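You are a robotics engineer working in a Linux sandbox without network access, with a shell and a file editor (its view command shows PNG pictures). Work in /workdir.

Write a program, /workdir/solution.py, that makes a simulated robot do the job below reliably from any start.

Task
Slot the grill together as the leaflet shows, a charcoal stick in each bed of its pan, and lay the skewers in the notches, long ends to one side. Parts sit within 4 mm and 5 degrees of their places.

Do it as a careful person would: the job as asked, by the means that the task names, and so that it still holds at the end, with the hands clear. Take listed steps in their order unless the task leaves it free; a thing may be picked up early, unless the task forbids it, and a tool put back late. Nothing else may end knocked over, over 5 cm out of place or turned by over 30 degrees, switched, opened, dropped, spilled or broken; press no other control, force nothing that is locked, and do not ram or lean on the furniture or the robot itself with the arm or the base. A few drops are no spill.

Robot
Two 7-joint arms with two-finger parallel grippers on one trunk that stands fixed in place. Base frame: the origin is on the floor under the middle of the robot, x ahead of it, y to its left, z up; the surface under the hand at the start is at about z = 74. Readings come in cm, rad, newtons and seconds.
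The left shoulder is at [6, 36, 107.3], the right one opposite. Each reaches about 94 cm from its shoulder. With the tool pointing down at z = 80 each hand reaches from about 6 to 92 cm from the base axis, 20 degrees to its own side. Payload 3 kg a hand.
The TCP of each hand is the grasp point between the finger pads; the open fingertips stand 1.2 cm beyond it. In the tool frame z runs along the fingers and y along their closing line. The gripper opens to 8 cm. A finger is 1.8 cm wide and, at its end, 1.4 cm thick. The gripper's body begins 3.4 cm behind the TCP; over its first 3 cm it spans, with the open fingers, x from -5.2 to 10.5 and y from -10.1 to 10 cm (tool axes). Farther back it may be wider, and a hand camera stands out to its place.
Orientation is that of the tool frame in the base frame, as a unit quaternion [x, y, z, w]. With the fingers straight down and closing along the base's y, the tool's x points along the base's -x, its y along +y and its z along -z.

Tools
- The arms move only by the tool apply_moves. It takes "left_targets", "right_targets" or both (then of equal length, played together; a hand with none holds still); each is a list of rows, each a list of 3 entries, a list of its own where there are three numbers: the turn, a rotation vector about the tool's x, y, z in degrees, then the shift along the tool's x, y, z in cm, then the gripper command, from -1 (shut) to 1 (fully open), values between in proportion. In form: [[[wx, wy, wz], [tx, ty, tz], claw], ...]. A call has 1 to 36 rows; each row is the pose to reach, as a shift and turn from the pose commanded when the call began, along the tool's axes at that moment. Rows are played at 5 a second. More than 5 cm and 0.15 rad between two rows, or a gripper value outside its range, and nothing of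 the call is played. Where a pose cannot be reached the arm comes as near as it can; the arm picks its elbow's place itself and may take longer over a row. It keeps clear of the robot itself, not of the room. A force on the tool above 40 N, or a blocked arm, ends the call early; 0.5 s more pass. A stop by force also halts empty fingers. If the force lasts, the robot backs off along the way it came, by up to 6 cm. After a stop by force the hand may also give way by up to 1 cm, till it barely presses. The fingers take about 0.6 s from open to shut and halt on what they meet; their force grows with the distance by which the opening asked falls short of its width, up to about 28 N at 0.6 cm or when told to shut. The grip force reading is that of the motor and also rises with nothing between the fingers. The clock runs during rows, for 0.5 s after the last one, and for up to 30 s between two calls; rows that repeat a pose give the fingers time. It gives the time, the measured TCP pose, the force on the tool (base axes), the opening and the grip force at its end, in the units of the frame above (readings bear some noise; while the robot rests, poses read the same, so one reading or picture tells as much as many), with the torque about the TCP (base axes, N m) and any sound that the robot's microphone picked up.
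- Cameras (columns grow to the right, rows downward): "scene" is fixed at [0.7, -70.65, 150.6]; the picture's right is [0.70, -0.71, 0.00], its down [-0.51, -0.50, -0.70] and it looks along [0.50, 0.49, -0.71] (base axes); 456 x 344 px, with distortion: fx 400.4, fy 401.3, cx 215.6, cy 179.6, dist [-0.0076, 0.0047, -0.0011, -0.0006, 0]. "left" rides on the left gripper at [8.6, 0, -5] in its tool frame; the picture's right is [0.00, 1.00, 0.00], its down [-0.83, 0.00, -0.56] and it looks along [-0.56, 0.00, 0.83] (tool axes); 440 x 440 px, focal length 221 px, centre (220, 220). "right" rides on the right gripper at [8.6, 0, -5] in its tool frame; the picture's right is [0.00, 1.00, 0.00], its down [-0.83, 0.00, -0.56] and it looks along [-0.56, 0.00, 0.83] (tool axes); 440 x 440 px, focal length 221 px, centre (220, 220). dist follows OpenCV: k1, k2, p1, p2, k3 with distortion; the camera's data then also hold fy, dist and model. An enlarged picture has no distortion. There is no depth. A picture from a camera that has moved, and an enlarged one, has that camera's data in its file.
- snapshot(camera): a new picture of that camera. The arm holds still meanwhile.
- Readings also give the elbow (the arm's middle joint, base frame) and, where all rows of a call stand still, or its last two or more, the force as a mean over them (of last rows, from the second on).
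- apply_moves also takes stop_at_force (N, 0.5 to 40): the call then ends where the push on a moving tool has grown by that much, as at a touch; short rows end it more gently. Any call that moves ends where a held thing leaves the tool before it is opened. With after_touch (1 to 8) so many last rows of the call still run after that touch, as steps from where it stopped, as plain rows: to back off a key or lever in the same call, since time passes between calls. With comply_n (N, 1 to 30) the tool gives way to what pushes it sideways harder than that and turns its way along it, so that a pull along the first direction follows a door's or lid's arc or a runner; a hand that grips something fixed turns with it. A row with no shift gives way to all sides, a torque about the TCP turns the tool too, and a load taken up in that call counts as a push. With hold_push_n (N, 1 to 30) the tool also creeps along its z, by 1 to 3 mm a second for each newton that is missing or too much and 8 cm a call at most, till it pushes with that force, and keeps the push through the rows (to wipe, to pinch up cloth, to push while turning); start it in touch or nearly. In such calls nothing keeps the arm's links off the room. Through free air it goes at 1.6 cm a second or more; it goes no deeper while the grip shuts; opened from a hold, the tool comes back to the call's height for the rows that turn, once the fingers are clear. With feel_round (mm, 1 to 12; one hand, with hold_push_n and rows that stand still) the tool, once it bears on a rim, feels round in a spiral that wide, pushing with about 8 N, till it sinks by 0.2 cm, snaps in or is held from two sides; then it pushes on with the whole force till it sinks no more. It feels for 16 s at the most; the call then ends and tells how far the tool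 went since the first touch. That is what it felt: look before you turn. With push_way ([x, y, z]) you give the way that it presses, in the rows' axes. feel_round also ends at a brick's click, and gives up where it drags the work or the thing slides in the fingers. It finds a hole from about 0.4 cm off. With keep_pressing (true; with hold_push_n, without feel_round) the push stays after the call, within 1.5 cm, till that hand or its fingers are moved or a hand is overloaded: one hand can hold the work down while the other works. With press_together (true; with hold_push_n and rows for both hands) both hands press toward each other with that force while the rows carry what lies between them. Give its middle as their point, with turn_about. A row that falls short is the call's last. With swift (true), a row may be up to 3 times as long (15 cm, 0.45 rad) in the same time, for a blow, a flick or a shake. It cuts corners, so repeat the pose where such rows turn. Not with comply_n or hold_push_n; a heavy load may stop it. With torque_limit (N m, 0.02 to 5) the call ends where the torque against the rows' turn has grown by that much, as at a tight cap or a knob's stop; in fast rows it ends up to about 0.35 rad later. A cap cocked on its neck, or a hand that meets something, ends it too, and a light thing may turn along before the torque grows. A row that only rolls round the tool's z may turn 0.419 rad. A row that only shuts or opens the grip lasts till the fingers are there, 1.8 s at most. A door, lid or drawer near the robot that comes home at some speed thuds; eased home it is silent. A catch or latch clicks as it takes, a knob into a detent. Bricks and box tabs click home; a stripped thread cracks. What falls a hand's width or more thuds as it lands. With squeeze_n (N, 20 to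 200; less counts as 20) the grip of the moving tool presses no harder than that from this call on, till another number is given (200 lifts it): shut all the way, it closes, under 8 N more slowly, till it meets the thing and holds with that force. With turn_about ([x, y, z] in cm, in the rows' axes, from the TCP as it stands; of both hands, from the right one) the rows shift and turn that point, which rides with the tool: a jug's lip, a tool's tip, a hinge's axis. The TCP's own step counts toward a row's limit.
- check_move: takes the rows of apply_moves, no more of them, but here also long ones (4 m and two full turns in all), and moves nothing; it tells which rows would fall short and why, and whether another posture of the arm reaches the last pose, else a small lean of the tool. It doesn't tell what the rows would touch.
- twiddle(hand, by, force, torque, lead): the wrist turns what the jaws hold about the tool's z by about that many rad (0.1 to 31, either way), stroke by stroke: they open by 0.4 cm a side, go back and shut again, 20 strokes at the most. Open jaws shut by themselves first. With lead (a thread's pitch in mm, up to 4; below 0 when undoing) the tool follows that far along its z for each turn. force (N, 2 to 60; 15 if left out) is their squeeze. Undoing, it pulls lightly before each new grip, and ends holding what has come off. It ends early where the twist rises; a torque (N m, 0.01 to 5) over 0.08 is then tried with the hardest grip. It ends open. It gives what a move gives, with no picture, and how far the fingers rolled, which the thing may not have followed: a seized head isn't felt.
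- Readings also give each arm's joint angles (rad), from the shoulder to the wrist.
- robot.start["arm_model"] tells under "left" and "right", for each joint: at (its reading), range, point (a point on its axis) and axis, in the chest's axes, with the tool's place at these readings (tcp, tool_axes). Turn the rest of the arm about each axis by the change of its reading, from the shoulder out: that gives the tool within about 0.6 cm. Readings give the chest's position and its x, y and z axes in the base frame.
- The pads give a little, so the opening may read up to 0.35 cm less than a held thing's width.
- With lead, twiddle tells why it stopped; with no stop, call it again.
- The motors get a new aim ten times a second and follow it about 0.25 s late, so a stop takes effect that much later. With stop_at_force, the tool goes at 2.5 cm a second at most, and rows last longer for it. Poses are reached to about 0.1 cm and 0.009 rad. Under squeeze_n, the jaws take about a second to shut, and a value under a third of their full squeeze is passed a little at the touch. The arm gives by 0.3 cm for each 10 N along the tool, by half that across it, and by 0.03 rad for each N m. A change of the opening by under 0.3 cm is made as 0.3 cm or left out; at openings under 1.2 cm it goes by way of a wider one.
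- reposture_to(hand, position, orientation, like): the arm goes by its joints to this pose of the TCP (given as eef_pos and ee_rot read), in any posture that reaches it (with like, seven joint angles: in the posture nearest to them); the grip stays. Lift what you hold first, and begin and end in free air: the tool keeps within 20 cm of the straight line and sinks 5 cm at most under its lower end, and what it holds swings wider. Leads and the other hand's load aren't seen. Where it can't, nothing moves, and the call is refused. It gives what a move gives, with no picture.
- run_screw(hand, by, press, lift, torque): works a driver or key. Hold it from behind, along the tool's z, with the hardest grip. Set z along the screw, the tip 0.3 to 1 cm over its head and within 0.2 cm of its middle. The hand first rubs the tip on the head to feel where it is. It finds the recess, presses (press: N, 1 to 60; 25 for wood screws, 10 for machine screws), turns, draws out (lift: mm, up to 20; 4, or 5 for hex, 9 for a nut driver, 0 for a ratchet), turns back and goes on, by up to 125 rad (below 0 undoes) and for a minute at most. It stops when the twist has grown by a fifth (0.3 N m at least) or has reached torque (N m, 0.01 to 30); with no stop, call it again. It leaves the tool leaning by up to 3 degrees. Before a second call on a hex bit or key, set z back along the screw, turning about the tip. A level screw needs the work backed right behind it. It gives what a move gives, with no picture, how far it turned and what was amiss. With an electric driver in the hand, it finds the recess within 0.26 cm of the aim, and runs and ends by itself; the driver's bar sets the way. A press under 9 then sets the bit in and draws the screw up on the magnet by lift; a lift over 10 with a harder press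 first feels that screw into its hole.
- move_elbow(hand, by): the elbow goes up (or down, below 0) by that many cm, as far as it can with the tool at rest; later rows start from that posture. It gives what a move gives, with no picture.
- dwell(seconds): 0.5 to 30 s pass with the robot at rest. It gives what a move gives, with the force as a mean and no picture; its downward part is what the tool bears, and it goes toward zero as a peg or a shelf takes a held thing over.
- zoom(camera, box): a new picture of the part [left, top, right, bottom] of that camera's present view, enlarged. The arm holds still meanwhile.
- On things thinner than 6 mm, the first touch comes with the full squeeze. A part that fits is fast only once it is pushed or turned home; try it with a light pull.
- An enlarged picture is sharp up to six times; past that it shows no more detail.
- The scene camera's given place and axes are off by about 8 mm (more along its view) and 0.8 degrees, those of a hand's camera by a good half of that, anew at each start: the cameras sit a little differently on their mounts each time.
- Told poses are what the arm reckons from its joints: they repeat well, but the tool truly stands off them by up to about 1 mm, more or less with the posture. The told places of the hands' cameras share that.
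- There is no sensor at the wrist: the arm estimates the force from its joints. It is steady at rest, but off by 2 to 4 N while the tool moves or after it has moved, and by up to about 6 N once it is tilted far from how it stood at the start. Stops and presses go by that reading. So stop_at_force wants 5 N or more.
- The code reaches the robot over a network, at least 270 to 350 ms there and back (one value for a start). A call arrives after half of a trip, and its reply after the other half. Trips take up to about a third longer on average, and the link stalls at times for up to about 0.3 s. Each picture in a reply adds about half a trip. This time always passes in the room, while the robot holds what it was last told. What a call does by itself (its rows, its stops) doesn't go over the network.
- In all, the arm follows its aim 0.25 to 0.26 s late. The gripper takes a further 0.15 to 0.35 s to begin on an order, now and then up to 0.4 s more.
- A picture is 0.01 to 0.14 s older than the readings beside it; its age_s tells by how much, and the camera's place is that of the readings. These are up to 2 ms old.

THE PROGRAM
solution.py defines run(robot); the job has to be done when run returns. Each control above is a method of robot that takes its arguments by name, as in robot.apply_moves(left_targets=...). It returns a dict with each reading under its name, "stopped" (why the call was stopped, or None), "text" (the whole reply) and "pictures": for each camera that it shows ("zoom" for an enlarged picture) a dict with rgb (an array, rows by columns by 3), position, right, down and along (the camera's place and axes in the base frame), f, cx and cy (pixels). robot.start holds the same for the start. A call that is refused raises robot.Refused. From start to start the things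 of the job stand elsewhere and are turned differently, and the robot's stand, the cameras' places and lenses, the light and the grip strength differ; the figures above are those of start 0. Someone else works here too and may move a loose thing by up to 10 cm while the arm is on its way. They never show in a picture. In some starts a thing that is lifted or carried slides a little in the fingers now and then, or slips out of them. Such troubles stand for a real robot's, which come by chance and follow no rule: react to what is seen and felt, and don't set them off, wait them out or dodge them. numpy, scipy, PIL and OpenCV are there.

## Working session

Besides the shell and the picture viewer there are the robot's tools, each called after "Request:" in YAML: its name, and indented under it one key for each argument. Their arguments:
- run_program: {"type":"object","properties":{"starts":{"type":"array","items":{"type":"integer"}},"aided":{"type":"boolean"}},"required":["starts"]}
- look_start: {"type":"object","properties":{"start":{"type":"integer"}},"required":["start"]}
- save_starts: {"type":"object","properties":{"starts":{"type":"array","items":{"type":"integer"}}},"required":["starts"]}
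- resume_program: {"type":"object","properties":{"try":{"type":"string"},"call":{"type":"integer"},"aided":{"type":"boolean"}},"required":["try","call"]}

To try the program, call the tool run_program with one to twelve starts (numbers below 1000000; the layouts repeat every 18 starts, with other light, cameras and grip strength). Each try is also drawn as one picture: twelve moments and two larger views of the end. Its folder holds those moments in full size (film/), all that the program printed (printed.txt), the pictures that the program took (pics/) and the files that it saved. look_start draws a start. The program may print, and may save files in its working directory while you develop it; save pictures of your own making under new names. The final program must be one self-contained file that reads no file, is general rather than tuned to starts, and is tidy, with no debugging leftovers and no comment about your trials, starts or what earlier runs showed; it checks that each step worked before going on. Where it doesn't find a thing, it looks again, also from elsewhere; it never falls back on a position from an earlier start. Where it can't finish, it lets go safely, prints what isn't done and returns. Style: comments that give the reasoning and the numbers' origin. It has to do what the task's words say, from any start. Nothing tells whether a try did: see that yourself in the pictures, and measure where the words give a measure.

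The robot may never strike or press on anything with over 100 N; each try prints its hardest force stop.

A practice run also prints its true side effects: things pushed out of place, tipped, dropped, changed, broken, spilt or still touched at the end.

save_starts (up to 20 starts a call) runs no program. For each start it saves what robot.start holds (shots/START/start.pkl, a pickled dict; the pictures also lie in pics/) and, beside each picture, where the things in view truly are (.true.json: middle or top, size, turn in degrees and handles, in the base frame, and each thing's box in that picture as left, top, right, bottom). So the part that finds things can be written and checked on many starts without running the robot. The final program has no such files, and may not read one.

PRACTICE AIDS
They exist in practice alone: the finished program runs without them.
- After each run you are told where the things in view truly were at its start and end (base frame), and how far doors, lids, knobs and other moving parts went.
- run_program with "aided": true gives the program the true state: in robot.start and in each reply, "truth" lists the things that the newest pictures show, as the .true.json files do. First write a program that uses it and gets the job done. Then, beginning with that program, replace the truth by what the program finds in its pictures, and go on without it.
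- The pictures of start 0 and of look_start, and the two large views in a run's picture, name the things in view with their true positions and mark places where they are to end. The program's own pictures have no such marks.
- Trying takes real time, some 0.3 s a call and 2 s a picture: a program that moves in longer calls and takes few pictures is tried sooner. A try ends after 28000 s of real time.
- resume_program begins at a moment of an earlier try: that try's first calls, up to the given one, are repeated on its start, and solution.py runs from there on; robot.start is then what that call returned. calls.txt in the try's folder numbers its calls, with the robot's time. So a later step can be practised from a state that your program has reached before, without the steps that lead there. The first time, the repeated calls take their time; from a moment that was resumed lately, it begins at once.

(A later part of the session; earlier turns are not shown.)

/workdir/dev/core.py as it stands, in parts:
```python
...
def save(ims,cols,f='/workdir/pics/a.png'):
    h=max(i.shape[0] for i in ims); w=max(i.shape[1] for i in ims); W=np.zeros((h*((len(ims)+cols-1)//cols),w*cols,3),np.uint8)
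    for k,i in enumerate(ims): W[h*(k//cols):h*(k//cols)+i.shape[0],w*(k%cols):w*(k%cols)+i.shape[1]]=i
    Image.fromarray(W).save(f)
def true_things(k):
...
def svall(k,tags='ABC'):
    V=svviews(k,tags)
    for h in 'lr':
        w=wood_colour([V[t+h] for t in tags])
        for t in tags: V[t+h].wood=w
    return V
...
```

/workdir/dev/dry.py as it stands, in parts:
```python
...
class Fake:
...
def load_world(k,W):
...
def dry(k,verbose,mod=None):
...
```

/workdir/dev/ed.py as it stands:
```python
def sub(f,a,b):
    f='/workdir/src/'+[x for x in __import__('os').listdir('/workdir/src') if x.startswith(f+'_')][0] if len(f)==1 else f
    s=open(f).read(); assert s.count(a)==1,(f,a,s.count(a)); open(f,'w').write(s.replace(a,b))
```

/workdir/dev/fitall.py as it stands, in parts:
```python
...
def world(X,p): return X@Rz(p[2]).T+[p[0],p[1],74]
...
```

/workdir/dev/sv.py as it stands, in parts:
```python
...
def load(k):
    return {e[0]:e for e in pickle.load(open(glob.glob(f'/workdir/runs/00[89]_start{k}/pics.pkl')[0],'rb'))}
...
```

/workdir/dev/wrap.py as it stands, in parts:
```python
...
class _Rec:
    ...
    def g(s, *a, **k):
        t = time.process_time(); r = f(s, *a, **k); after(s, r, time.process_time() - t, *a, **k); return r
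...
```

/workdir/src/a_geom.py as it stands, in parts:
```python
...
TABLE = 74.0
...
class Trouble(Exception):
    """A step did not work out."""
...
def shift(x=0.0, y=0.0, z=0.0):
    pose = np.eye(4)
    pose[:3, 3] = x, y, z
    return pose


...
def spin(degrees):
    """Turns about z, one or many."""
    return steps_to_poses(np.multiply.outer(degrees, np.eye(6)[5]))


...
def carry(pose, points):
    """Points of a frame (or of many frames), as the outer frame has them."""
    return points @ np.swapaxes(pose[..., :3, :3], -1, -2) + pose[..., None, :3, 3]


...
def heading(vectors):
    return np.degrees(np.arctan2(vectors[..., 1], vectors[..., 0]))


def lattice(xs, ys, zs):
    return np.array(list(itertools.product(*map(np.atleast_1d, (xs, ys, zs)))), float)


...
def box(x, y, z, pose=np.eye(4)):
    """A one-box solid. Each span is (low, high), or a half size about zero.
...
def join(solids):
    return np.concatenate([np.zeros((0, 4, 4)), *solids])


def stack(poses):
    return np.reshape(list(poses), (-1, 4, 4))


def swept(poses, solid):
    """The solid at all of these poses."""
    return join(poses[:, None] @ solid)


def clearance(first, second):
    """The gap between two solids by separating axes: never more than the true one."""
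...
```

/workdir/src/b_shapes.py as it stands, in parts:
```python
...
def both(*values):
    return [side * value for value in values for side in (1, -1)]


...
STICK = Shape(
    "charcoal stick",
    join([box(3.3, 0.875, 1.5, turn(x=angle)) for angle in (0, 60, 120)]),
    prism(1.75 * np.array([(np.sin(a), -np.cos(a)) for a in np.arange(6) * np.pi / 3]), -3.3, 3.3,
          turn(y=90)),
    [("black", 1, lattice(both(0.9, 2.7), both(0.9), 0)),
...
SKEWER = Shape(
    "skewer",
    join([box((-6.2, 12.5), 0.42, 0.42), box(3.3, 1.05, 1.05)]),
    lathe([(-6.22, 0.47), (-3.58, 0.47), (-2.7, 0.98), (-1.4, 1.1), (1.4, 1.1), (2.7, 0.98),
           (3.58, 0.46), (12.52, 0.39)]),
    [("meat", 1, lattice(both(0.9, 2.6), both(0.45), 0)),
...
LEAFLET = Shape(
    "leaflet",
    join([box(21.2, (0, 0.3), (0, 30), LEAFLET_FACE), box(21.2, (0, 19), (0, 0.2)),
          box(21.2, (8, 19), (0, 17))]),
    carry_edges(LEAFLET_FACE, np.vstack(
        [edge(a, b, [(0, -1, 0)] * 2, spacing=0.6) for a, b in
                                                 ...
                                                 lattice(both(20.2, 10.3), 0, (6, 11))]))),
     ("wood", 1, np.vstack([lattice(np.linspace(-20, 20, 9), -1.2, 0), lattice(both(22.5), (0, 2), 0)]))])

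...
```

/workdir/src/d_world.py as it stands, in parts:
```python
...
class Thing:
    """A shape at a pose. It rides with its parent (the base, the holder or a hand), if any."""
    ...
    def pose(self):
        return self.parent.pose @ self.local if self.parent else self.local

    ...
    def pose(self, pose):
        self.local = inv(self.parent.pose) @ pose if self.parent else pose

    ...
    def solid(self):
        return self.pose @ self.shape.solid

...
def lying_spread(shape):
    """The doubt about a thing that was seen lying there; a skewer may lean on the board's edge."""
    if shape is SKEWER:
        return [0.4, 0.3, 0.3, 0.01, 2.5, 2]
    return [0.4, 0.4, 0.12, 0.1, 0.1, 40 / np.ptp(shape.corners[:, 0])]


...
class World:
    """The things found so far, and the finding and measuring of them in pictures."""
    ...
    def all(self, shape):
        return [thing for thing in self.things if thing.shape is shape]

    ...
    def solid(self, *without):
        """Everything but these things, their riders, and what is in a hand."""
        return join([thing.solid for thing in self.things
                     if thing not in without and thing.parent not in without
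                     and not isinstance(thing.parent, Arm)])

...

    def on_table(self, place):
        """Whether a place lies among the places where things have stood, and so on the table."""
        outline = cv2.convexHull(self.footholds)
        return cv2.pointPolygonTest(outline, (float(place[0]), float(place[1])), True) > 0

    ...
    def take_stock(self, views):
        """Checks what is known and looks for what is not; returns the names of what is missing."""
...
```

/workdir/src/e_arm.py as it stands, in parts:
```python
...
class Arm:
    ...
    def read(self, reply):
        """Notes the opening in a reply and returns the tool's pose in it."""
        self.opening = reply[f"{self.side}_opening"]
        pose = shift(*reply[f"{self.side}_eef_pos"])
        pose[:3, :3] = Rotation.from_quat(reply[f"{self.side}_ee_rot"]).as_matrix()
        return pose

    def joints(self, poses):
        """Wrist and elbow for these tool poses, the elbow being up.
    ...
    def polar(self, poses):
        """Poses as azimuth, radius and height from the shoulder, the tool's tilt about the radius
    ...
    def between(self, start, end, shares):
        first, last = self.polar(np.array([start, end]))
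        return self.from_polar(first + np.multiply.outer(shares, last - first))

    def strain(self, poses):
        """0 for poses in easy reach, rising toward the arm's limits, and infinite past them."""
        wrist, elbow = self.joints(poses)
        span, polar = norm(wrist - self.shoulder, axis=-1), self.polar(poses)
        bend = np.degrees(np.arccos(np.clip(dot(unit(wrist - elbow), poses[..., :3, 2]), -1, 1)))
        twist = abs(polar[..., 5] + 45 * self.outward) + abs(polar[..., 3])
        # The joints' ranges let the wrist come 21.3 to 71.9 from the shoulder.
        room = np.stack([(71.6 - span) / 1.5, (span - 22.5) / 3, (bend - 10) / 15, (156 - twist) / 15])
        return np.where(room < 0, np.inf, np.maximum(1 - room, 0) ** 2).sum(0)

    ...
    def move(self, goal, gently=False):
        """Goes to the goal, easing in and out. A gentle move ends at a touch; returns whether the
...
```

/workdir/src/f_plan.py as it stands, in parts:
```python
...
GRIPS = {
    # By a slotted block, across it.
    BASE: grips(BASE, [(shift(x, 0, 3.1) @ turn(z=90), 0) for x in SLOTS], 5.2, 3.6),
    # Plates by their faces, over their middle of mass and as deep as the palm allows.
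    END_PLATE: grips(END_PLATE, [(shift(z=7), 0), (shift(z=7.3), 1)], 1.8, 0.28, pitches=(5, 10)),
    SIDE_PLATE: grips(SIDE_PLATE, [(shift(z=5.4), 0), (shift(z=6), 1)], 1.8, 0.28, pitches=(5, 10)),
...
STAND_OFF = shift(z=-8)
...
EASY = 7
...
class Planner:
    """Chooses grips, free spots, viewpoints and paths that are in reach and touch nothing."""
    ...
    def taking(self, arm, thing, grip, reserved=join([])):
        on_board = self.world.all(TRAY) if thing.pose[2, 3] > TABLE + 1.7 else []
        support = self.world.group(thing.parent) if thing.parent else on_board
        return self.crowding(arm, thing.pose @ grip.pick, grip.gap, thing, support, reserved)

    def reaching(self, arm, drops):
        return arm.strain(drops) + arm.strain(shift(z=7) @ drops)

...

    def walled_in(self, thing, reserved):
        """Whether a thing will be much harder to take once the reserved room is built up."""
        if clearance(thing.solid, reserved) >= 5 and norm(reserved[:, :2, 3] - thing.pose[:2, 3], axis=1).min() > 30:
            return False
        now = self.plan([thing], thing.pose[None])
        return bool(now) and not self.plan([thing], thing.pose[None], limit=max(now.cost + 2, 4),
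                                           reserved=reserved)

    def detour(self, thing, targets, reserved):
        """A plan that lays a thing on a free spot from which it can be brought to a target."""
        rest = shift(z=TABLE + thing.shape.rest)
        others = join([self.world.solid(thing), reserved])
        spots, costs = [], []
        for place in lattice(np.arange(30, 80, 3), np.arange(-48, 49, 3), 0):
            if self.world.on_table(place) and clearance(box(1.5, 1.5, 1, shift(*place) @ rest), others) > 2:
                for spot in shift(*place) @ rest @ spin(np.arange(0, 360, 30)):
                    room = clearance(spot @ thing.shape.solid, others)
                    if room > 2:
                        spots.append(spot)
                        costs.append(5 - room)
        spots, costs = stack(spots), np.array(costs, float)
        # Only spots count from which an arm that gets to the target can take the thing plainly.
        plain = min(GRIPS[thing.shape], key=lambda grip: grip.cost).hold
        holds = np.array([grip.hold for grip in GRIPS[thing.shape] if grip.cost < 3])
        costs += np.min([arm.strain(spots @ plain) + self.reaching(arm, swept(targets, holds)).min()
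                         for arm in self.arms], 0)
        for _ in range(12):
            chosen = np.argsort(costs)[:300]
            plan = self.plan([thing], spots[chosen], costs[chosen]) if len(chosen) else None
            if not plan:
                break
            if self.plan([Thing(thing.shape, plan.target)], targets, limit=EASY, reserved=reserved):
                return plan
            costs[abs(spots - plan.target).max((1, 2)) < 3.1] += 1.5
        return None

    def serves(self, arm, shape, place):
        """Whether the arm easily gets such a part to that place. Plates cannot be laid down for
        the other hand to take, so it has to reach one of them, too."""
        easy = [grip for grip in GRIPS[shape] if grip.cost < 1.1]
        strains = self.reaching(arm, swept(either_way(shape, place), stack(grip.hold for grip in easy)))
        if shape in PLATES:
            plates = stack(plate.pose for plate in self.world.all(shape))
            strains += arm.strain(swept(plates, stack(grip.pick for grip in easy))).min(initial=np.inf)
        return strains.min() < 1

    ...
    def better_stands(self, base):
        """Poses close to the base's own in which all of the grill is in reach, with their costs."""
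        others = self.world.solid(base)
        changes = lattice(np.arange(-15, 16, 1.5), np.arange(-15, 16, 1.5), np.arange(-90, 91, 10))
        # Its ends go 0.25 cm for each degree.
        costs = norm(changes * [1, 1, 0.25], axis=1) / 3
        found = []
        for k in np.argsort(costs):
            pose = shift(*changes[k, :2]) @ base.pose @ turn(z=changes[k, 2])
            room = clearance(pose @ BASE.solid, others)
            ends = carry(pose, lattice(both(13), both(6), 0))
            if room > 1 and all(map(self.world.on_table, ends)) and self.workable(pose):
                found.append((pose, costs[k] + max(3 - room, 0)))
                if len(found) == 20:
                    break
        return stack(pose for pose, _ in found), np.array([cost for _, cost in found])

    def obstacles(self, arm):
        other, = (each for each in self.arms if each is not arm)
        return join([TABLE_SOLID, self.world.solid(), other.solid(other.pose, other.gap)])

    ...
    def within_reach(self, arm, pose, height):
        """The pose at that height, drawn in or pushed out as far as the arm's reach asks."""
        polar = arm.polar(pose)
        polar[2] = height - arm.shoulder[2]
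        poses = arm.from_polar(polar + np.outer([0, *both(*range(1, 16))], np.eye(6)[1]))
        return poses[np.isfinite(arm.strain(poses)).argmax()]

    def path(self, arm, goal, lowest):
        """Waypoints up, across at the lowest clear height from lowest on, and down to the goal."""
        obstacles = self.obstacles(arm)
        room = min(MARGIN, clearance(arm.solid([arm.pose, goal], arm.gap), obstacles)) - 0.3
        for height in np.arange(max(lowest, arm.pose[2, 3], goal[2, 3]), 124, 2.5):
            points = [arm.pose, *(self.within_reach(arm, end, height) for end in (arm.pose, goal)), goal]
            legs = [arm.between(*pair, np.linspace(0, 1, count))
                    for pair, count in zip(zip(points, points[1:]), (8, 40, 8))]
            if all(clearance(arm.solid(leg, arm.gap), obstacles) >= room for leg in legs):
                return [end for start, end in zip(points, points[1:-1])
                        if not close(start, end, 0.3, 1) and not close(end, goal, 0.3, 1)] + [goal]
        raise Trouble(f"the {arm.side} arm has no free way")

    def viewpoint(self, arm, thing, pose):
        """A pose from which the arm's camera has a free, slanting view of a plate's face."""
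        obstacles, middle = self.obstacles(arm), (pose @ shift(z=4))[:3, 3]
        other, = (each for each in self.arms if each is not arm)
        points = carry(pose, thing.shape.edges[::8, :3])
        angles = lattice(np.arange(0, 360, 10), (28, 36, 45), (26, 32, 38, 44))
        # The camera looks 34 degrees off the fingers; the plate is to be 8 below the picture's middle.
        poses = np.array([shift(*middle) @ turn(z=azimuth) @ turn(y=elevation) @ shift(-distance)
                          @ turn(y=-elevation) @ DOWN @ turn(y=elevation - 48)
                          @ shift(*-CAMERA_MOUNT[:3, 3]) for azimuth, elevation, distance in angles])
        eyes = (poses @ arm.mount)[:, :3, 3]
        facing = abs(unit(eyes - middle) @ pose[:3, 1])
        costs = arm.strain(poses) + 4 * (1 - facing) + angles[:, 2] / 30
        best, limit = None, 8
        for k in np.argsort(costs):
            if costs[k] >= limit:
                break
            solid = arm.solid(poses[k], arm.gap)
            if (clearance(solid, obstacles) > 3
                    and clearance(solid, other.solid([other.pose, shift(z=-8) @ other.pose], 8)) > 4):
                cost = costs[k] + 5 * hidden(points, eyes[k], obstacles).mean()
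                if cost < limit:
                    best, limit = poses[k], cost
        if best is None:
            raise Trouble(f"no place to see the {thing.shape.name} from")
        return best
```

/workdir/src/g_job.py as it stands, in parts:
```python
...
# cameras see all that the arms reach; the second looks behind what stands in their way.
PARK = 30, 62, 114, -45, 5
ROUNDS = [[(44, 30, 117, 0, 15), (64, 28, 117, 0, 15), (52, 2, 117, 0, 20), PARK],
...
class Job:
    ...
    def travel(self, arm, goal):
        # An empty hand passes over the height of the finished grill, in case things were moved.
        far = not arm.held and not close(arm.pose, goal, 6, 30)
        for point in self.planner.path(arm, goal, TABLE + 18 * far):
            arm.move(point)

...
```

```bash
cd /workdir; cat > dev/t1.py <<'E'
import sys; sys.argv=['x']
exec(open('/workdir/dev/dry.py').read().split("if __name__")[0])
_path=Planner.path
def path(s,arm,goal,lowest):
    try: return _path(s,arm,goal,lowest)
    except Trouble:
        obs=s.obstacles(arm); print('FAIL',arm.side,arm.polar(arm.pose),arm.polar(goal),arm.pose[:3,3],goal[:3,3],arm.held and arm.held.shape.name,clearance(arm.solid(arm.pose,arm.gap),obs),clearance(arm.solid(goal,arm.gap),obs))
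        for h in (max(lowest,arm.pose[2,3],goal[2,3]),110,120):
            pts=[arm.pose,*(s.within_reach(arm,e,h) for e in (arm.pose,goal)),goal]
            print(h,[round(clearance(arm.solid(arm.between(*p,np.linspace(0,1,20)),arm.gap),obs),2) for p in zip(pts,pts[1:])],[p[:3,3] for p in pts[1:3]])
        raise
Planner.path=path
for k in (8,11,14): dry(k,False)
E
python dev/t1.py
```

```text
FAIL left [ 34.24  35.99   0.97   4.91   0.93 -79.24] [-66.86  50.37  -8.92  18.39  -7.86  66.86] [ 35.75  56.25 108.27] [ 25.79 -10.32  98.38] None 5.0 4.869067275095222
108.26948712191141 [5.0, np.float64(-0.43), np.float64(1.65)] [array([ 35.75,  56.25, 108.27]), array([ 25.79, -10.32, 108.27])]
110 [5.0, np.float64(-0.75), np.float64(0.46)] [array([ 35.75,  56.25, 110.  ]), array([ 25.79, -10.32, 110.  ])]
120 [5.0, np.float64(-1.48), np.float64(-1.48)] [array([ 35.75,  56.25, 120.  ]), array([ 25.79, -10.32, 120.  ])]
Trouble: the left arm has no free way.
8 Re1 Re0 calls 36 rows 372 3s
   Rc>2 [33.8 41.1] -136 -> [39. 18.] -150 at [0.08 0.   0.54] axis [-0.14  0.   -0.99] 9.8s
FAIL right [-34.24  35.99   0.97  -4.91   0.93  79.24] [ 70.54  80.89 -23.33  -3.58  -7.16 153.46] [ 35.75 -56.25 108.27] [32.94 40.27 83.97] None 5.0 2.653458045486829
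108.26948712191141 [5.0, np.float64(-2.35), np.float64(-2.35)] [array([ 35.75, -56.25, 108.27]), array([ 32.61,  39.33, 108.27])]
110 [5.0, np.float64(-1.76), np.float64(-1.8)] [array([ 35.75, -56.25, 110.  ]), array([ 32.28,  38.39, 110.  ])]
120 [5.0, np.float64(-2.05), np.float64(-2.2)] [array([ 35.75, -56.25, 120.  ]), array([ 30.95,  34.62, 120.  ])]
Trouble: the right arm has no free way.
11 Re0 Re0 Lp0 Lc0 Rc>2 calls 70 rows 667 23s
FAIL right [-34.24  35.99   0.97  -4.91   0.93  79.24] [ 69.54  74.51 -23.48   0.    -0.   108.67] [ 35.75 -56.25 108.27] [32.05 33.81 83.82] None 5.0 5.0
108.26948712191141 [5.0, np.float64(1.43), np.float64(1.43)] [array([ 35.75, -56.25, 108.27]), array([ 32.05,  33.81, 108.27])]
110 [5.0, np.float64(1.44), np.float64(1.43)] [array([ 35.75, -56.25, 110.  ]), array([ 32.05,  33.81, 110.  ])]
120 [5.0, np.float64(1.02), np.float64(0.75)] [array([ 35.75, -56.25, 120.  ]), array([ 31.,  31., 120.])]
Trouble: the right arm has no free way.
14 Le0 Re0 Lp0 Lc0 Lc0 Rc0 calls 84 rows 751 84s
```

```bash
cd /workdir; cat > dev/t2.py <<'E'
import sys; sys.argv=['x']
exec(open('/workdir/dev/dry.py').read().split("if __name__")[0])
def why(k,shape,near):
    R=Fake(k); J=Job(R); load_world(k,J.world); t=min(J.world.all(shape),key=lambda t:norm(t.pose[:2,3]-near))
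    print(k,t.pose[:3,3],heading(t.pose[:3,0]),'leaflet',J.world.all(LEAFLET)[0].pose[:3,3],heading(J.world.all(LEAFLET)[0].pose[:3,0]))
    G=GRIPS[shape]; P=t.pose@stack(g.pick for g in G)
    for a in J.arms:
        sp=norm(a.joints(P)[0]-a.shoulder,axis=1); st=a.strain(P); so=a.strain(P@STAND_OFF)
        print(a.side,'span',sp.min(),sp.max(),'ok',np.isfinite(st).sum(),np.isfinite(st+so).sum())
        for i in np.argsort(sp)[:6]: print('   ',sp[i],st[i],so[i],a.polar(P[i]),G[i].cost,J.planner.taking(a,t,G[i]))
why(1,STICK,(86,5)); why(15,STICK,(93,18)); why(15,STICK,(93,36))
E
python dev/t2.py
```

```text
1 [86.3   5.62 75.32] -137.3345846715556 leaflet [ 82.35 -30.88  73.94] -91.18624808717804
left span 68.94026635073836 92.45476729699912 ok 27 27
    68.94026635073836 0.0 0.0 [-20.41  84.91 -31.68 -18.12 -35.66 -26.93] 7.8 inf
    68.94026635073837 inf inf [ -20.41   84.91  -31.68  -18.12  -35.66 -206.93] 7.8 inf
    69.610768237755 0.0 0.0 [-20.65  85.62 -31.68 -17.97 -35.74 -26.69] 7.0 inf
    69.61076823775501 inf inf [ -20.65   85.62  -31.68  -17.97  -35.74 -206.69] 7.0 inf
    69.61781793194427 0.0 0.0 [-22.21  84.62 -31.56  25.64 -30.7   39.87] 12.2 inf
    69.61781793194427 0.0 0.0 [ -22.21   84.62  -31.56   25.64  -30.7  -140.13] 12.2 0
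right span 71.21067390923487 99.97274193237581 ok 5 5
    71.21067390923487 0.5482651256244809 0.6225527699041623 [ 27.01  87.97 -31.56   2.55 -39.91   3.66] 9.6 inf
    71.21067390923487 0.5484591667707006 0.6241201597186911 [ 27.01  87.97 -31.56   2.55 -39.91 183.66] 9.6 1.0271140235313991
    71.26807515336515 0.6063998061817878 0.4122690305139855 [ 27.06  87.97 -31.56  -6.53 -39.46 170.61] 12.2 0
    71.26807515336515 0.6063998061817878 0.4122690305139855 [ 27.06  87.97 -31.56  -6.53 -39.46  -9.39] 12.2 inf
    71.40120596450241 inf inf [ 26.96  87.98 -31.56  10.83 -38.5  195.7 ] 7.2 inf
    71.40120596450241 0.7525053164696269 0.14274339887348927 [ 26.96  87.98 -31.56  10.83 -38.5   15.7 ] 7.2 inf
15 [92.47 18.17 75.38] -147.41673021166042 leaflet [48.18 40.79 73.95] 90.06986490608449
left span 70.01353210135932 96.5855647502888 ok 16 16
    70.01353210135932 0.0 0.07397379648898156 [ -12.74   86.4   -31.5    13.89  -37.5  -159.67] 12.2 inf
    70.01353210135932 0.0 0.07397379648898156 [-12.74  86.4  -31.5   13.89 -37.5   20.33] 12.2 inf
    70.73863395087218 0.18126814364738814 0.05649981837836302 [ -12.23   87.18  -31.5    13.55  -37.63 -160.18] 11.1 inf
    70.73863395087218 0.18126814364738814 0.05649981837836302 [-12.23  87.18 -31.5   13.55 -37.63  19.82] 11.1 inf
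    70.77715393514855 0.20379442306096468 0.0 [-12.73  86.45 -31.46  11.45 -30.94  20.32] 11.325 inf
    70.77715393514855 0.20379442306096468 0.0 [ -12.73   86.45  -31.46   11.45  -30.94 -159.68] 11.325 inf
right span 82.24657121559146 111.60956835615386 ok 0 0
    82.24657121559146 inf inf [ 32.05  99.49 -31.5    0.37 -39.99   0.53] 7.2 inf
    82.24657121559146 inf inf [ 32.05  99.49 -31.5    0.37 -39.99 180.53] 7.2 inf
    82.36564548614373 inf inf [ 32.09  99.49 -31.5   -7.98 -39.19 168.49] 9.6 inf
    82.36564548614373 inf inf [ 32.09  99.49 -31.5   -7.98 -39.19 -11.51] 9.6 inf
    82.38973620845125 inf inf [ 32.01  99.5  -31.5    8.71 -39.03  12.57] 9.6 inf
    82.38973620845125 inf inf [ 32.01  99.5  -31.5    8.71 -39.03 192.57] 9.6 inf
15 [93.41 36.25 75.4 ] 43.2173141783282 leaflet [48.18 40.79 73.95] 90.06986490608449
left span 69.09277948521277 95.82794220232275 ok 28 28
    69.09277948521277 0.007224511320593214 0.1637305877076345 [  -0.92   85.48  -31.48   13.11  -37.79 -160.86] 12.2 inf
    69.09277948521277 0.007224511320593214 0.1637305877076345 [ -0.92  85.48 -31.48  13.11 -37.79  19.14] 12.2 inf
    69.80517028507657 0.0 0.0 [ -0.97  85.52 -31.48  21.3  -33.85  32.18] 9.6 inf
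    69.80517028507657 0.0 0.0 [  -0.97   85.52  -31.48   21.3   -33.85 -147.82] 9.6 inf
    69.83389616993657 0.0 0.13984189394022042 [ -0.41  86.28 -31.48  12.77 -37.9   18.63] 11.1 inf
    69.83389616993657 0.0 0.13984189394022042 [  -0.41   86.28  -31.48   12.77  -37.9  -161.37] 11.1 inf
right span 93.28310712165992 122.89489932907426 ok 0 0
    93.28310712165992 inf inf [ 39.49 110.86 -31.48   2.6  -39.91 183.73] 7.2 inf
    93.28310712165992 inf inf [ 39.49 110.86 -31.48   2.6  -39.91   3.73] 7.2 inf
    93.33670563614729 inf inf [ 39.53 110.86 -31.48  -5.78 -39.58  -8.31] 9.6 inf
    93.33670563614729 inf inf [ 39.53 110.86 -31.48  -5.78 -39.58 171.69] 9.6 inf
    93.52017080011572 inf inf [ 39.45 110.87 -31.48  10.87 -38.49 195.76] 9.6 inf
    93.52017080011572 inf inf [ 39.45 110.87 -31.48  10.87 -38.49  15.76] 9.6 inf
```

```bash
cd /workdir; cat > dev/t3.py <<'E'
exec(open('/workdir/dev/core.py').read())
for k in range(18):
    L=pickle.load(open(f'/workdir/dev/w{k}.pkl','rb'))
    print(k,[(n[:7],p[:2,3].round(0).tolist(),round(heading(p[:3,0]))) for n,p in L if n in('leaflet','skewer board')])
V=svall(15)
save([(255*(V[t].rgb/255)**.8).astype(np.uint8) for t in ('Al','Cl','Bl','Ar','Cr','Br')],3)
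E
python dev/t3.py
```

```text
0 [('leaflet', [71.0, -35.0], -90), ('skewer ', [48.0, -49.0], 177)]
1 [('leaflet', [82.0, -31.0], -91), ('skewer ', [58.0, -36.0], -176)]
2 [('leaflet', [86.0, -34.0], -88), ('skewer ', [61.0, -41.0], 175)]
3 [('leaflet', [81.0, -26.0], -96), ('skewer ', [60.0, -27.0], 3)]
4 [('leaflet', [75.0, -27.0], -91), ('skewer ', [50.0, -39.0], -178)]
5 [('leaflet', [84.0, -29.0], -97), ('skewer ', [59.0, -33.0], 175)]
6 [('leaflet', [84.0, -43.0], -93), ('skewer ', [61.0, -49.0], -167)]
7 [('leaflet', [82.0, -29.0], -87), ('skewer ', [62.0, -31.0], 4)]
8 [('leaflet', [71.0, -46.0], -90), ('skewer ', [51.0, -49.0], -171)]
9 [('leaflet', [92.0, -17.0], -96), ('skewer ', [69.0, -27.0], 169)]
10 [('leaflet', [86.0, -32.0], -92), ('skewer ', [62.0, -45.0], 0)]
11 [('leaflet', [73.0, -25.0], -100), ('skewer ', [50.0, -31.0], 178)]
12 [('leaflet', [73.0, -17.0], -97), ('skewer ', [51.0, -26.0], -3)]
13 [('leaflet', [80.0, -42.0], -90), ('skewer ', [60.0, -45.0], 0)]
14 [('leaflet', [75.0, -33.0], -84), ('skewer ', [48.0, -41.0], -174)]
15 [('leaflet', [48.0, 41.0], 90), ('skewer ', [68.0, -32.0], 178)]
16 [('leaflet', [85.0, -30.0], -91), ('skewer ', [58.0, -38.0], 9)]
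17 [('leaflet', [80.0, -34.0], -87), ('skewer ', [60.0, -44.0], -1)]
```

View /workdir/pics/a.png

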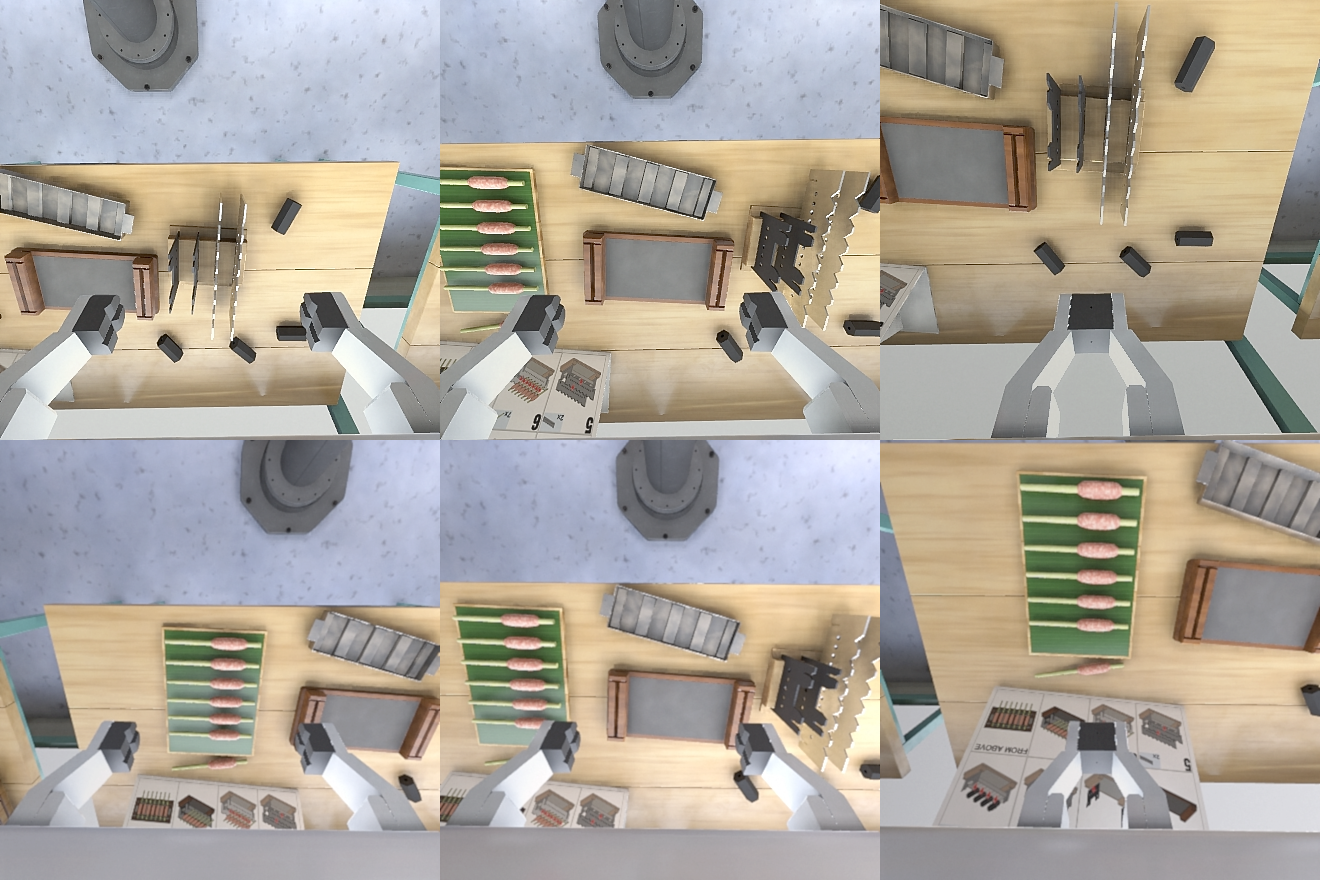

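```bash
cd /workdir; python - <<'E'
exec(open('/workdir/dev/ed.py').read())
sub('b','''     ("wood", 1, np.vstack([lattice(np.linspace(-20, 20, 9), -1.2, 0), lattice(both(22.5), (0, 2), 0)]))])''',
'''     ("wood", 0.7, lattice(np.linspace(-20, 20, 9), -1.2, 0)),
     ("wood", 0.7, lattice(both(22.5, 25), (1, 3, 5), 0))])''')
sub('d','return [0.4, 0.4, 0.12, 0.1, 0.1, 40 / np.ptp(shape.corners[:, 0])]','return [0.4, 0.4, 0.02 if shape is STICK else 0.1, 0.1, 0.1, 40 / np.ptp(shape.corners[:, 0])]')
sub('e','''        room = np.stack([(71.6 - span) / 1.5, (span - 22.5) / 3, (bend - 10) / 15, (156 - twist) / 15])''',
'''        # Far across the chest, the arm would get in the way of the other one.
        room = np.stack([(71.6 - span) / 1.5, (span - 22.5) / 3, (bend - 10) / 15, (156 - twist) / 15,
                         (72 + polar[..., 0] * self.outward) / 15])''')
sub('f','''        """Waypoints up, across at the lowest clear height from lowest on, and down to the goal."""''',
'''        """Waypoints up, across at the lowest clear height from lowest on, and down to the goal;
        none if there is no clear way."""''')
sub('f','''        for height in np.arange(max(lowest, arm.pose[2, 3], goal[2, 3]), 124, 2.5):
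            points = [arm.pose, *(self.within_reach(arm, end, height) for end in (arm.pose, goal)), goal]
''','''        for height in np.arange(max(lowest, min(arm.pose[2, 3], goal[2, 3])), 124, 2.5):
            tops = [self.within_reach(arm, end, max(height, end[2, 3])) for end in (arm.pose, goal)]
            points = [arm.pose, *tops, goal]
''')
sub('f','''        raise Trouble(f"the {arm.side} arm has no free way")
''','''        return []
''')
sub('f','''                if cost < limit:
                    best, limit = poses[k], cost''','''                if cost < limit and self.path(arm, poses[k], 0):
                    best, limit = poses[k], cost''')
sub('g','''        for point in self.planner.path(arm, goal, TABLE + 18 * far):
            arm.move(point)''','''        points = self.planner.path(arm, goal, TABLE + 18 * far)
        if not points:
            raise Trouble(f"the {arm.side} arm has no free way")
        for point in points:
            arm.move(point)''')
sub('g','PARK = 30, 62, 114, -45, 5','PARK = 27, 66, 114, -45, 5')
s=open('/workdir/src/f_plan.py').read()
a=s.index('    def walled_in'); b=s.index('    def serves')
s=s[:a]+'''    def walled_in(self, thing, reserved):
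        """Whether a thing will be much harder to take once the reserved room is built up."""
        now = self.plan([thing], thing.pose[None])
        return bool(now) and not self.plan([thing], thing.pose[None], limit=max(now.cost + 2, 4),
                                           reserved=reserved)

    def free_spots(self, thing, reserved):
        """Poses in which a thing could lie on the table, each with a cost for want of room."""
        others = join([self.world.solid(thing), reserved])
        spots, costs = [], []
        for place in lattice(np.arange(30, 85, 3), np.arange(-51, 52, 3), TABLE + thing.shape.rest):
            inside = self.world.inside_table(place)
            if inside > 1 and clearance(box(1, 1, 1, shift(*place)), others) > 2:
                for spot in shift(*place) @ spin(np.arange(0, 360, 30)):
                    room = clearance(spot @ thing.shape.solid, others)
                    if room > 2:
                        spots.append(spot)
                        costs.append(5 - room + max(5 - inside, 0) / 4)
        return stack(spots), np.array(costs)

    def detour(self, thing, targets, reserved):
        """A plan that lays a thing on a free spot from which it can be brought to a target."""
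        spots, costs = self.free_spots(thing, reserved)
        # Only spots count from which an arm that gets to the target can take the thing plainly.
        choice = sorted(GRIPS[thing.shape], key=lambda grip: grip.cost)
        drops = swept(targets, stack(grip.hold for grip in choice if grip.cost < 3))
        costs = costs + norm(spots[:, :3, 3] - thing.pose[:3, 3], axis=1) / 30 + np.min(
            [arm.strain(spots @ choice[0].hold) + self.reaching(arm, drops).min() for arm in self.arms], 0)
        for _ in range(12):
            chosen = np.argsort(costs)[:400]
            plan = self.plan([thing], spots[chosen], costs[chosen]) if len(chosen) else None
            if not plan:
                break
            laid = Thing(thing.shape, plan.target)
            if (self.plan([laid], targets, limit=EASY, reserved=reserved)
                    and not self.walled_in(laid, reserved)):
                return plan
            costs[norm(spots[:, :3, 3] - plan.target[:3, 3], axis=1) < 5] += 1.5
        return None

'''+s[b:]
s=s.replace('all(map(self.world.on_table, ends))','min(map(self.world.inside_table, ends)) > 0')
open('/workdir/src/f_plan.py','w').write(s)
sub('d','''    def on_table(self, place):
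        """Whether a place lies among the places where things have stood, and so on the table."""''','''    def inside_table(self, place):
        """How far a place lies inside the ring of places where things stood, all on the table."""''')
sub('d','float(place[1])), True) > 0','float(place[1])), True)')
E
cat > dev/stock.py <<'E'
exec(open('/workdir/dev/core.py').read())
_lk=likeness; _fit=World.fit; last={}
def fit(s,shape,*a):
    r=_fit(s,shape,*a); last['f']=(shape.name,r[1]); return r
def likeness(shape,poses,*a):
    r=_lk(shape,poses,*a)
    if np.ndim(r)==0: out.append('%s %.2f/%.2f'%(shape.name[:4],r,last['f'][1]))
    return r
World.fit=fit
for k in map(int,sys.argv[1:]):
    out=[]; V=svall(k,'ABCD'); W=World(); t=time.time(); m=W.take_stock(list(V.values()))
    pickle.dump([(t.shape.name,t.pose) for t in W.things],open(f'/workdir/dev/w{k}.pkl','wb'))
    worst={}
    for s,p in true_things(k):
        c=[t for t in W.all(s)]
        if c:
            mid=np.array([[3.15*(s is SKEWER),0,0]])
            e=min(norm(carry(t.pose,mid)-carry(p,mid)) for t in c); worst[s.name[:4]]=max(worst.get(s.name[:4],0),round(float(e),2))
    lo={}
    for o in out:
        n,v=o.rsplit(' ',1); lo.setdefault(n,[]).append(v)
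    print(k,m,worst,'leaf',[(t.pose[:2,3].round(0).tolist(),round(heading(t.pose[:3,0]))) for t in W.all(LEAFLET)],{n:min(v,key=lambda s:sum(map(float,s.split('/')))) for n,v in lo.items()},'%.0fs'%(time.time()-t),flush=True)
E
python dev/stock.py 0 1 2 3 4 5 6 7 8 > /tmp/d1.txt 2>&1 & python dev/stock.py 9 10 11 12 13 14 15 16 17 > /tmp/d2.txt 2>&1; wait; cat /tmp/d1.txt /tmp/d2.txt | tr -d "'"
```

```text
0 [] {pan: 0.24, char: 0.27, base: 0.16, end : 0.23, side: 0.2, skew: 0.59} leaf [([71.0, -35.0], -90)] {base: 0.95/0.89, leaf: 0.87/0.78, plat: 0.89/0.84, pan: 0.95/0.87, skew: 0.96/0.73, char: 0.94/0.92} 11s
1 [] {pan: 0.2, char: 0.18, base: 0.09, end : 0.16, side: 0.13, skew: 0.21} leaf [([82.0, -31.0], -92)] {base: 0.89/0.87, leaf: 0.86/0.72, plat: 0.89/0.81, pan: 0.93/0.84, skew: 0.86/0.81, char: 0.92/0.80} 11s
2 [] {pan: 0.2, char: 0.13, base: 0.16, end : 0.17, side: 0.18, skew: 0.23} leaf [([86.0, -34.0], -88)] {base: 0.93/0.86, leaf: 0.89/0.83, plat: 0.90/0.80, pan: 0.95/0.81, skew: 0.85/0.82, char: 0.96/0.85} 10s
3 [] {pan: 0.27, char: 0.19, base: 0.14, end : 0.18, side: 0.18, skew: 0.36} leaf [([81.0, -26.0], -96)] {base: 0.95/0.90, leaf: 0.87/0.79, plat: 0.87/0.82, pan: 0.95/0.79, skew: 0.94/0.81, char: 0.92/0.83} 11s
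4 [] {pan: 0.24, char: 0.17, base: 0.15, end : 0.14, side: 0.14, skew: 0.14} leaf [([76.0, -27.0], -91)] {base: 0.95/0.92, leaf: 0.84/0.77, plat: 0.87/0.82, pan: 0.90/0.84, skew: 0.95/0.77, char: 0.65/1.00} 11s
5 [] {pan: 0.16, char: 0.13, base: 0.12, end : 0.16, side: 0.13, skew: 0.61} leaf [([84.0, -29.0], -97)] {base: 0.94/0.93, leaf: 0.88/0.79, plat: 0.86/0.82, pan: 0.93/0.86, skew: 0.91/0.81, char: 0.90/0.98} 13s
6 [] {pan: 0.2, char: 0.11, base: 0.04, end : 0.1, side: 0.1, skew: 0.42} leaf [([84.0, -43.0], -93)] {base: 0.91/0.89, leaf: 0.77/0.84, plat: 0.86/0.88, pan: 0.96/0.80, skew: 0.88/0.84, char: 0.91/0.97} 11s
7 [] {pan: 0.31, char: 0.15, base: 0.15, end : 0.19, side: 0.16, skew: 0.35} leaf [([82.0, -29.0], -87)] {base: 0.95/0.88, leaf: 0.77/0.76, plat: 0.80/0.84, pan: 0.92/0.84, skew: 0.70/0.84, char: 0.72/0.88} 14s
8 [] {pan: 0.29, char: 0.17, base: 0.2, end : 0.18, side: 0.14, skew: 0.5} leaf [([71.0, -46.0], -90)] {base: 0.94/0.90, leaf: 0.81/0.85, plat: 0.89/0.87, pan: 0.89/0.85, skew: 0.82/0.89, char: 0.88/0.98} 11s
9 [] {pan: 0.39, char: 0.26, base: 0.25, end : 0.24, side: 0.21, skew: 0.72} leaf [([93.0, -17.0], -96)] {base: 0.82/0.89, leaf: 0.92/0.88, plat: 0.85/0.80, pan: 0.96/0.86, skew: 0.58/0.80, char: 0.90/0.87} 14s
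10 [] {pan: 0.13, char: 0.13, base: 0.2, end : 0.11, side: 0.09, skew: 0.54} leaf [([86.0, -32.0], -92)] {base: 0.95/0.92, leaf: 0.85/0.78, plat: 0.88/0.82, pan: 0.94/0.87, skew: 0.80/0.73, char: 0.95/0.94} 14s
11 [] {pan: 0.3, char: 0.16, base: 0.19, end : 0.24, side: 0.24, skew: 0.17} leaf [([73.0, -25.0], -100)] {base: 0.95/0.84, leaf: 0.87/0.69, plat: 0.84/0.76, pan: 0.94/0.78, skew: 0.91/0.69, char: 0.70/0.95} 11s
12 [] {pan: 0.17, char: 0.06, base: 0.2, end : 0.16, side: 0.12, skew: 0.27} leaf [([73.0, -17.0], -97)] {base: 0.96/0.94, leaf: 0.87/0.83, plat: 0.86/0.84, pan: 0.93/0.88, skew: 0.86/0.92, char: 0.87/1.00} 12s
13 [] {pan: 0.15, char: 0.08, base: 0.14, end : 0.1, side: 0.1, skew: 0.22} leaf [([80.0, -42.0], -90)] {base: 0.93/0.84, leaf: 0.84/0.86, plat: 0.85/0.77, pan: 0.95/0.86, skew: 0.87/0.86, char: 0.94/0.72} 11s
14 [] {pan: 0.31, char: 0.15, base: 0.22, end : 0.19, side: 0.2, skew: 0.25} leaf [([75.0, -33.0], -84)] {base: 0.96/0.85, leaf: 0.89/0.78, plat: 0.89/0.78, pan: 0.95/0.83, skew: 0.95/0.86, char: 0.92/0.68} 11s
15 [] {pan: 0.27, char: 0.27, base: 0.19, end : 0.12, side: 0.14, skew: 0.59} leaf [([93.0, -30.0], -96)] {base: 0.75/0.89, leaf: 0.60/0.28, plat: 0.90/0.81, pan: 0.93/0.91, skew: 0.72/0.78, char: 0.88/0.84} 12s
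16 [] {pan: 0.19, char: 0.15, base: 0.1, end : 0.14, side: 0.14, skew: 0.29} leaf [([85.0, -30.0], -91)] {base: 0.92/0.93, leaf: 0.89/0.85, plat: 0.87/0.91, pan: 0.96/0.82, skew: 0.94/0.91, char: 0.93/0.98} 11s
17 [] {pan: 0.21, char: 0.19, base: 0.09, end : 0.15, side: 0.15, skew: 0.2} leaf [([80.0, -34.0], -87)] {base: 0.95/0.91, leaf: 0.88/0.77, plat: 0.89/0.80, pan: 0.95/0.83, skew: 0.91/0.85, char: 0.95/0.87} 11s
```

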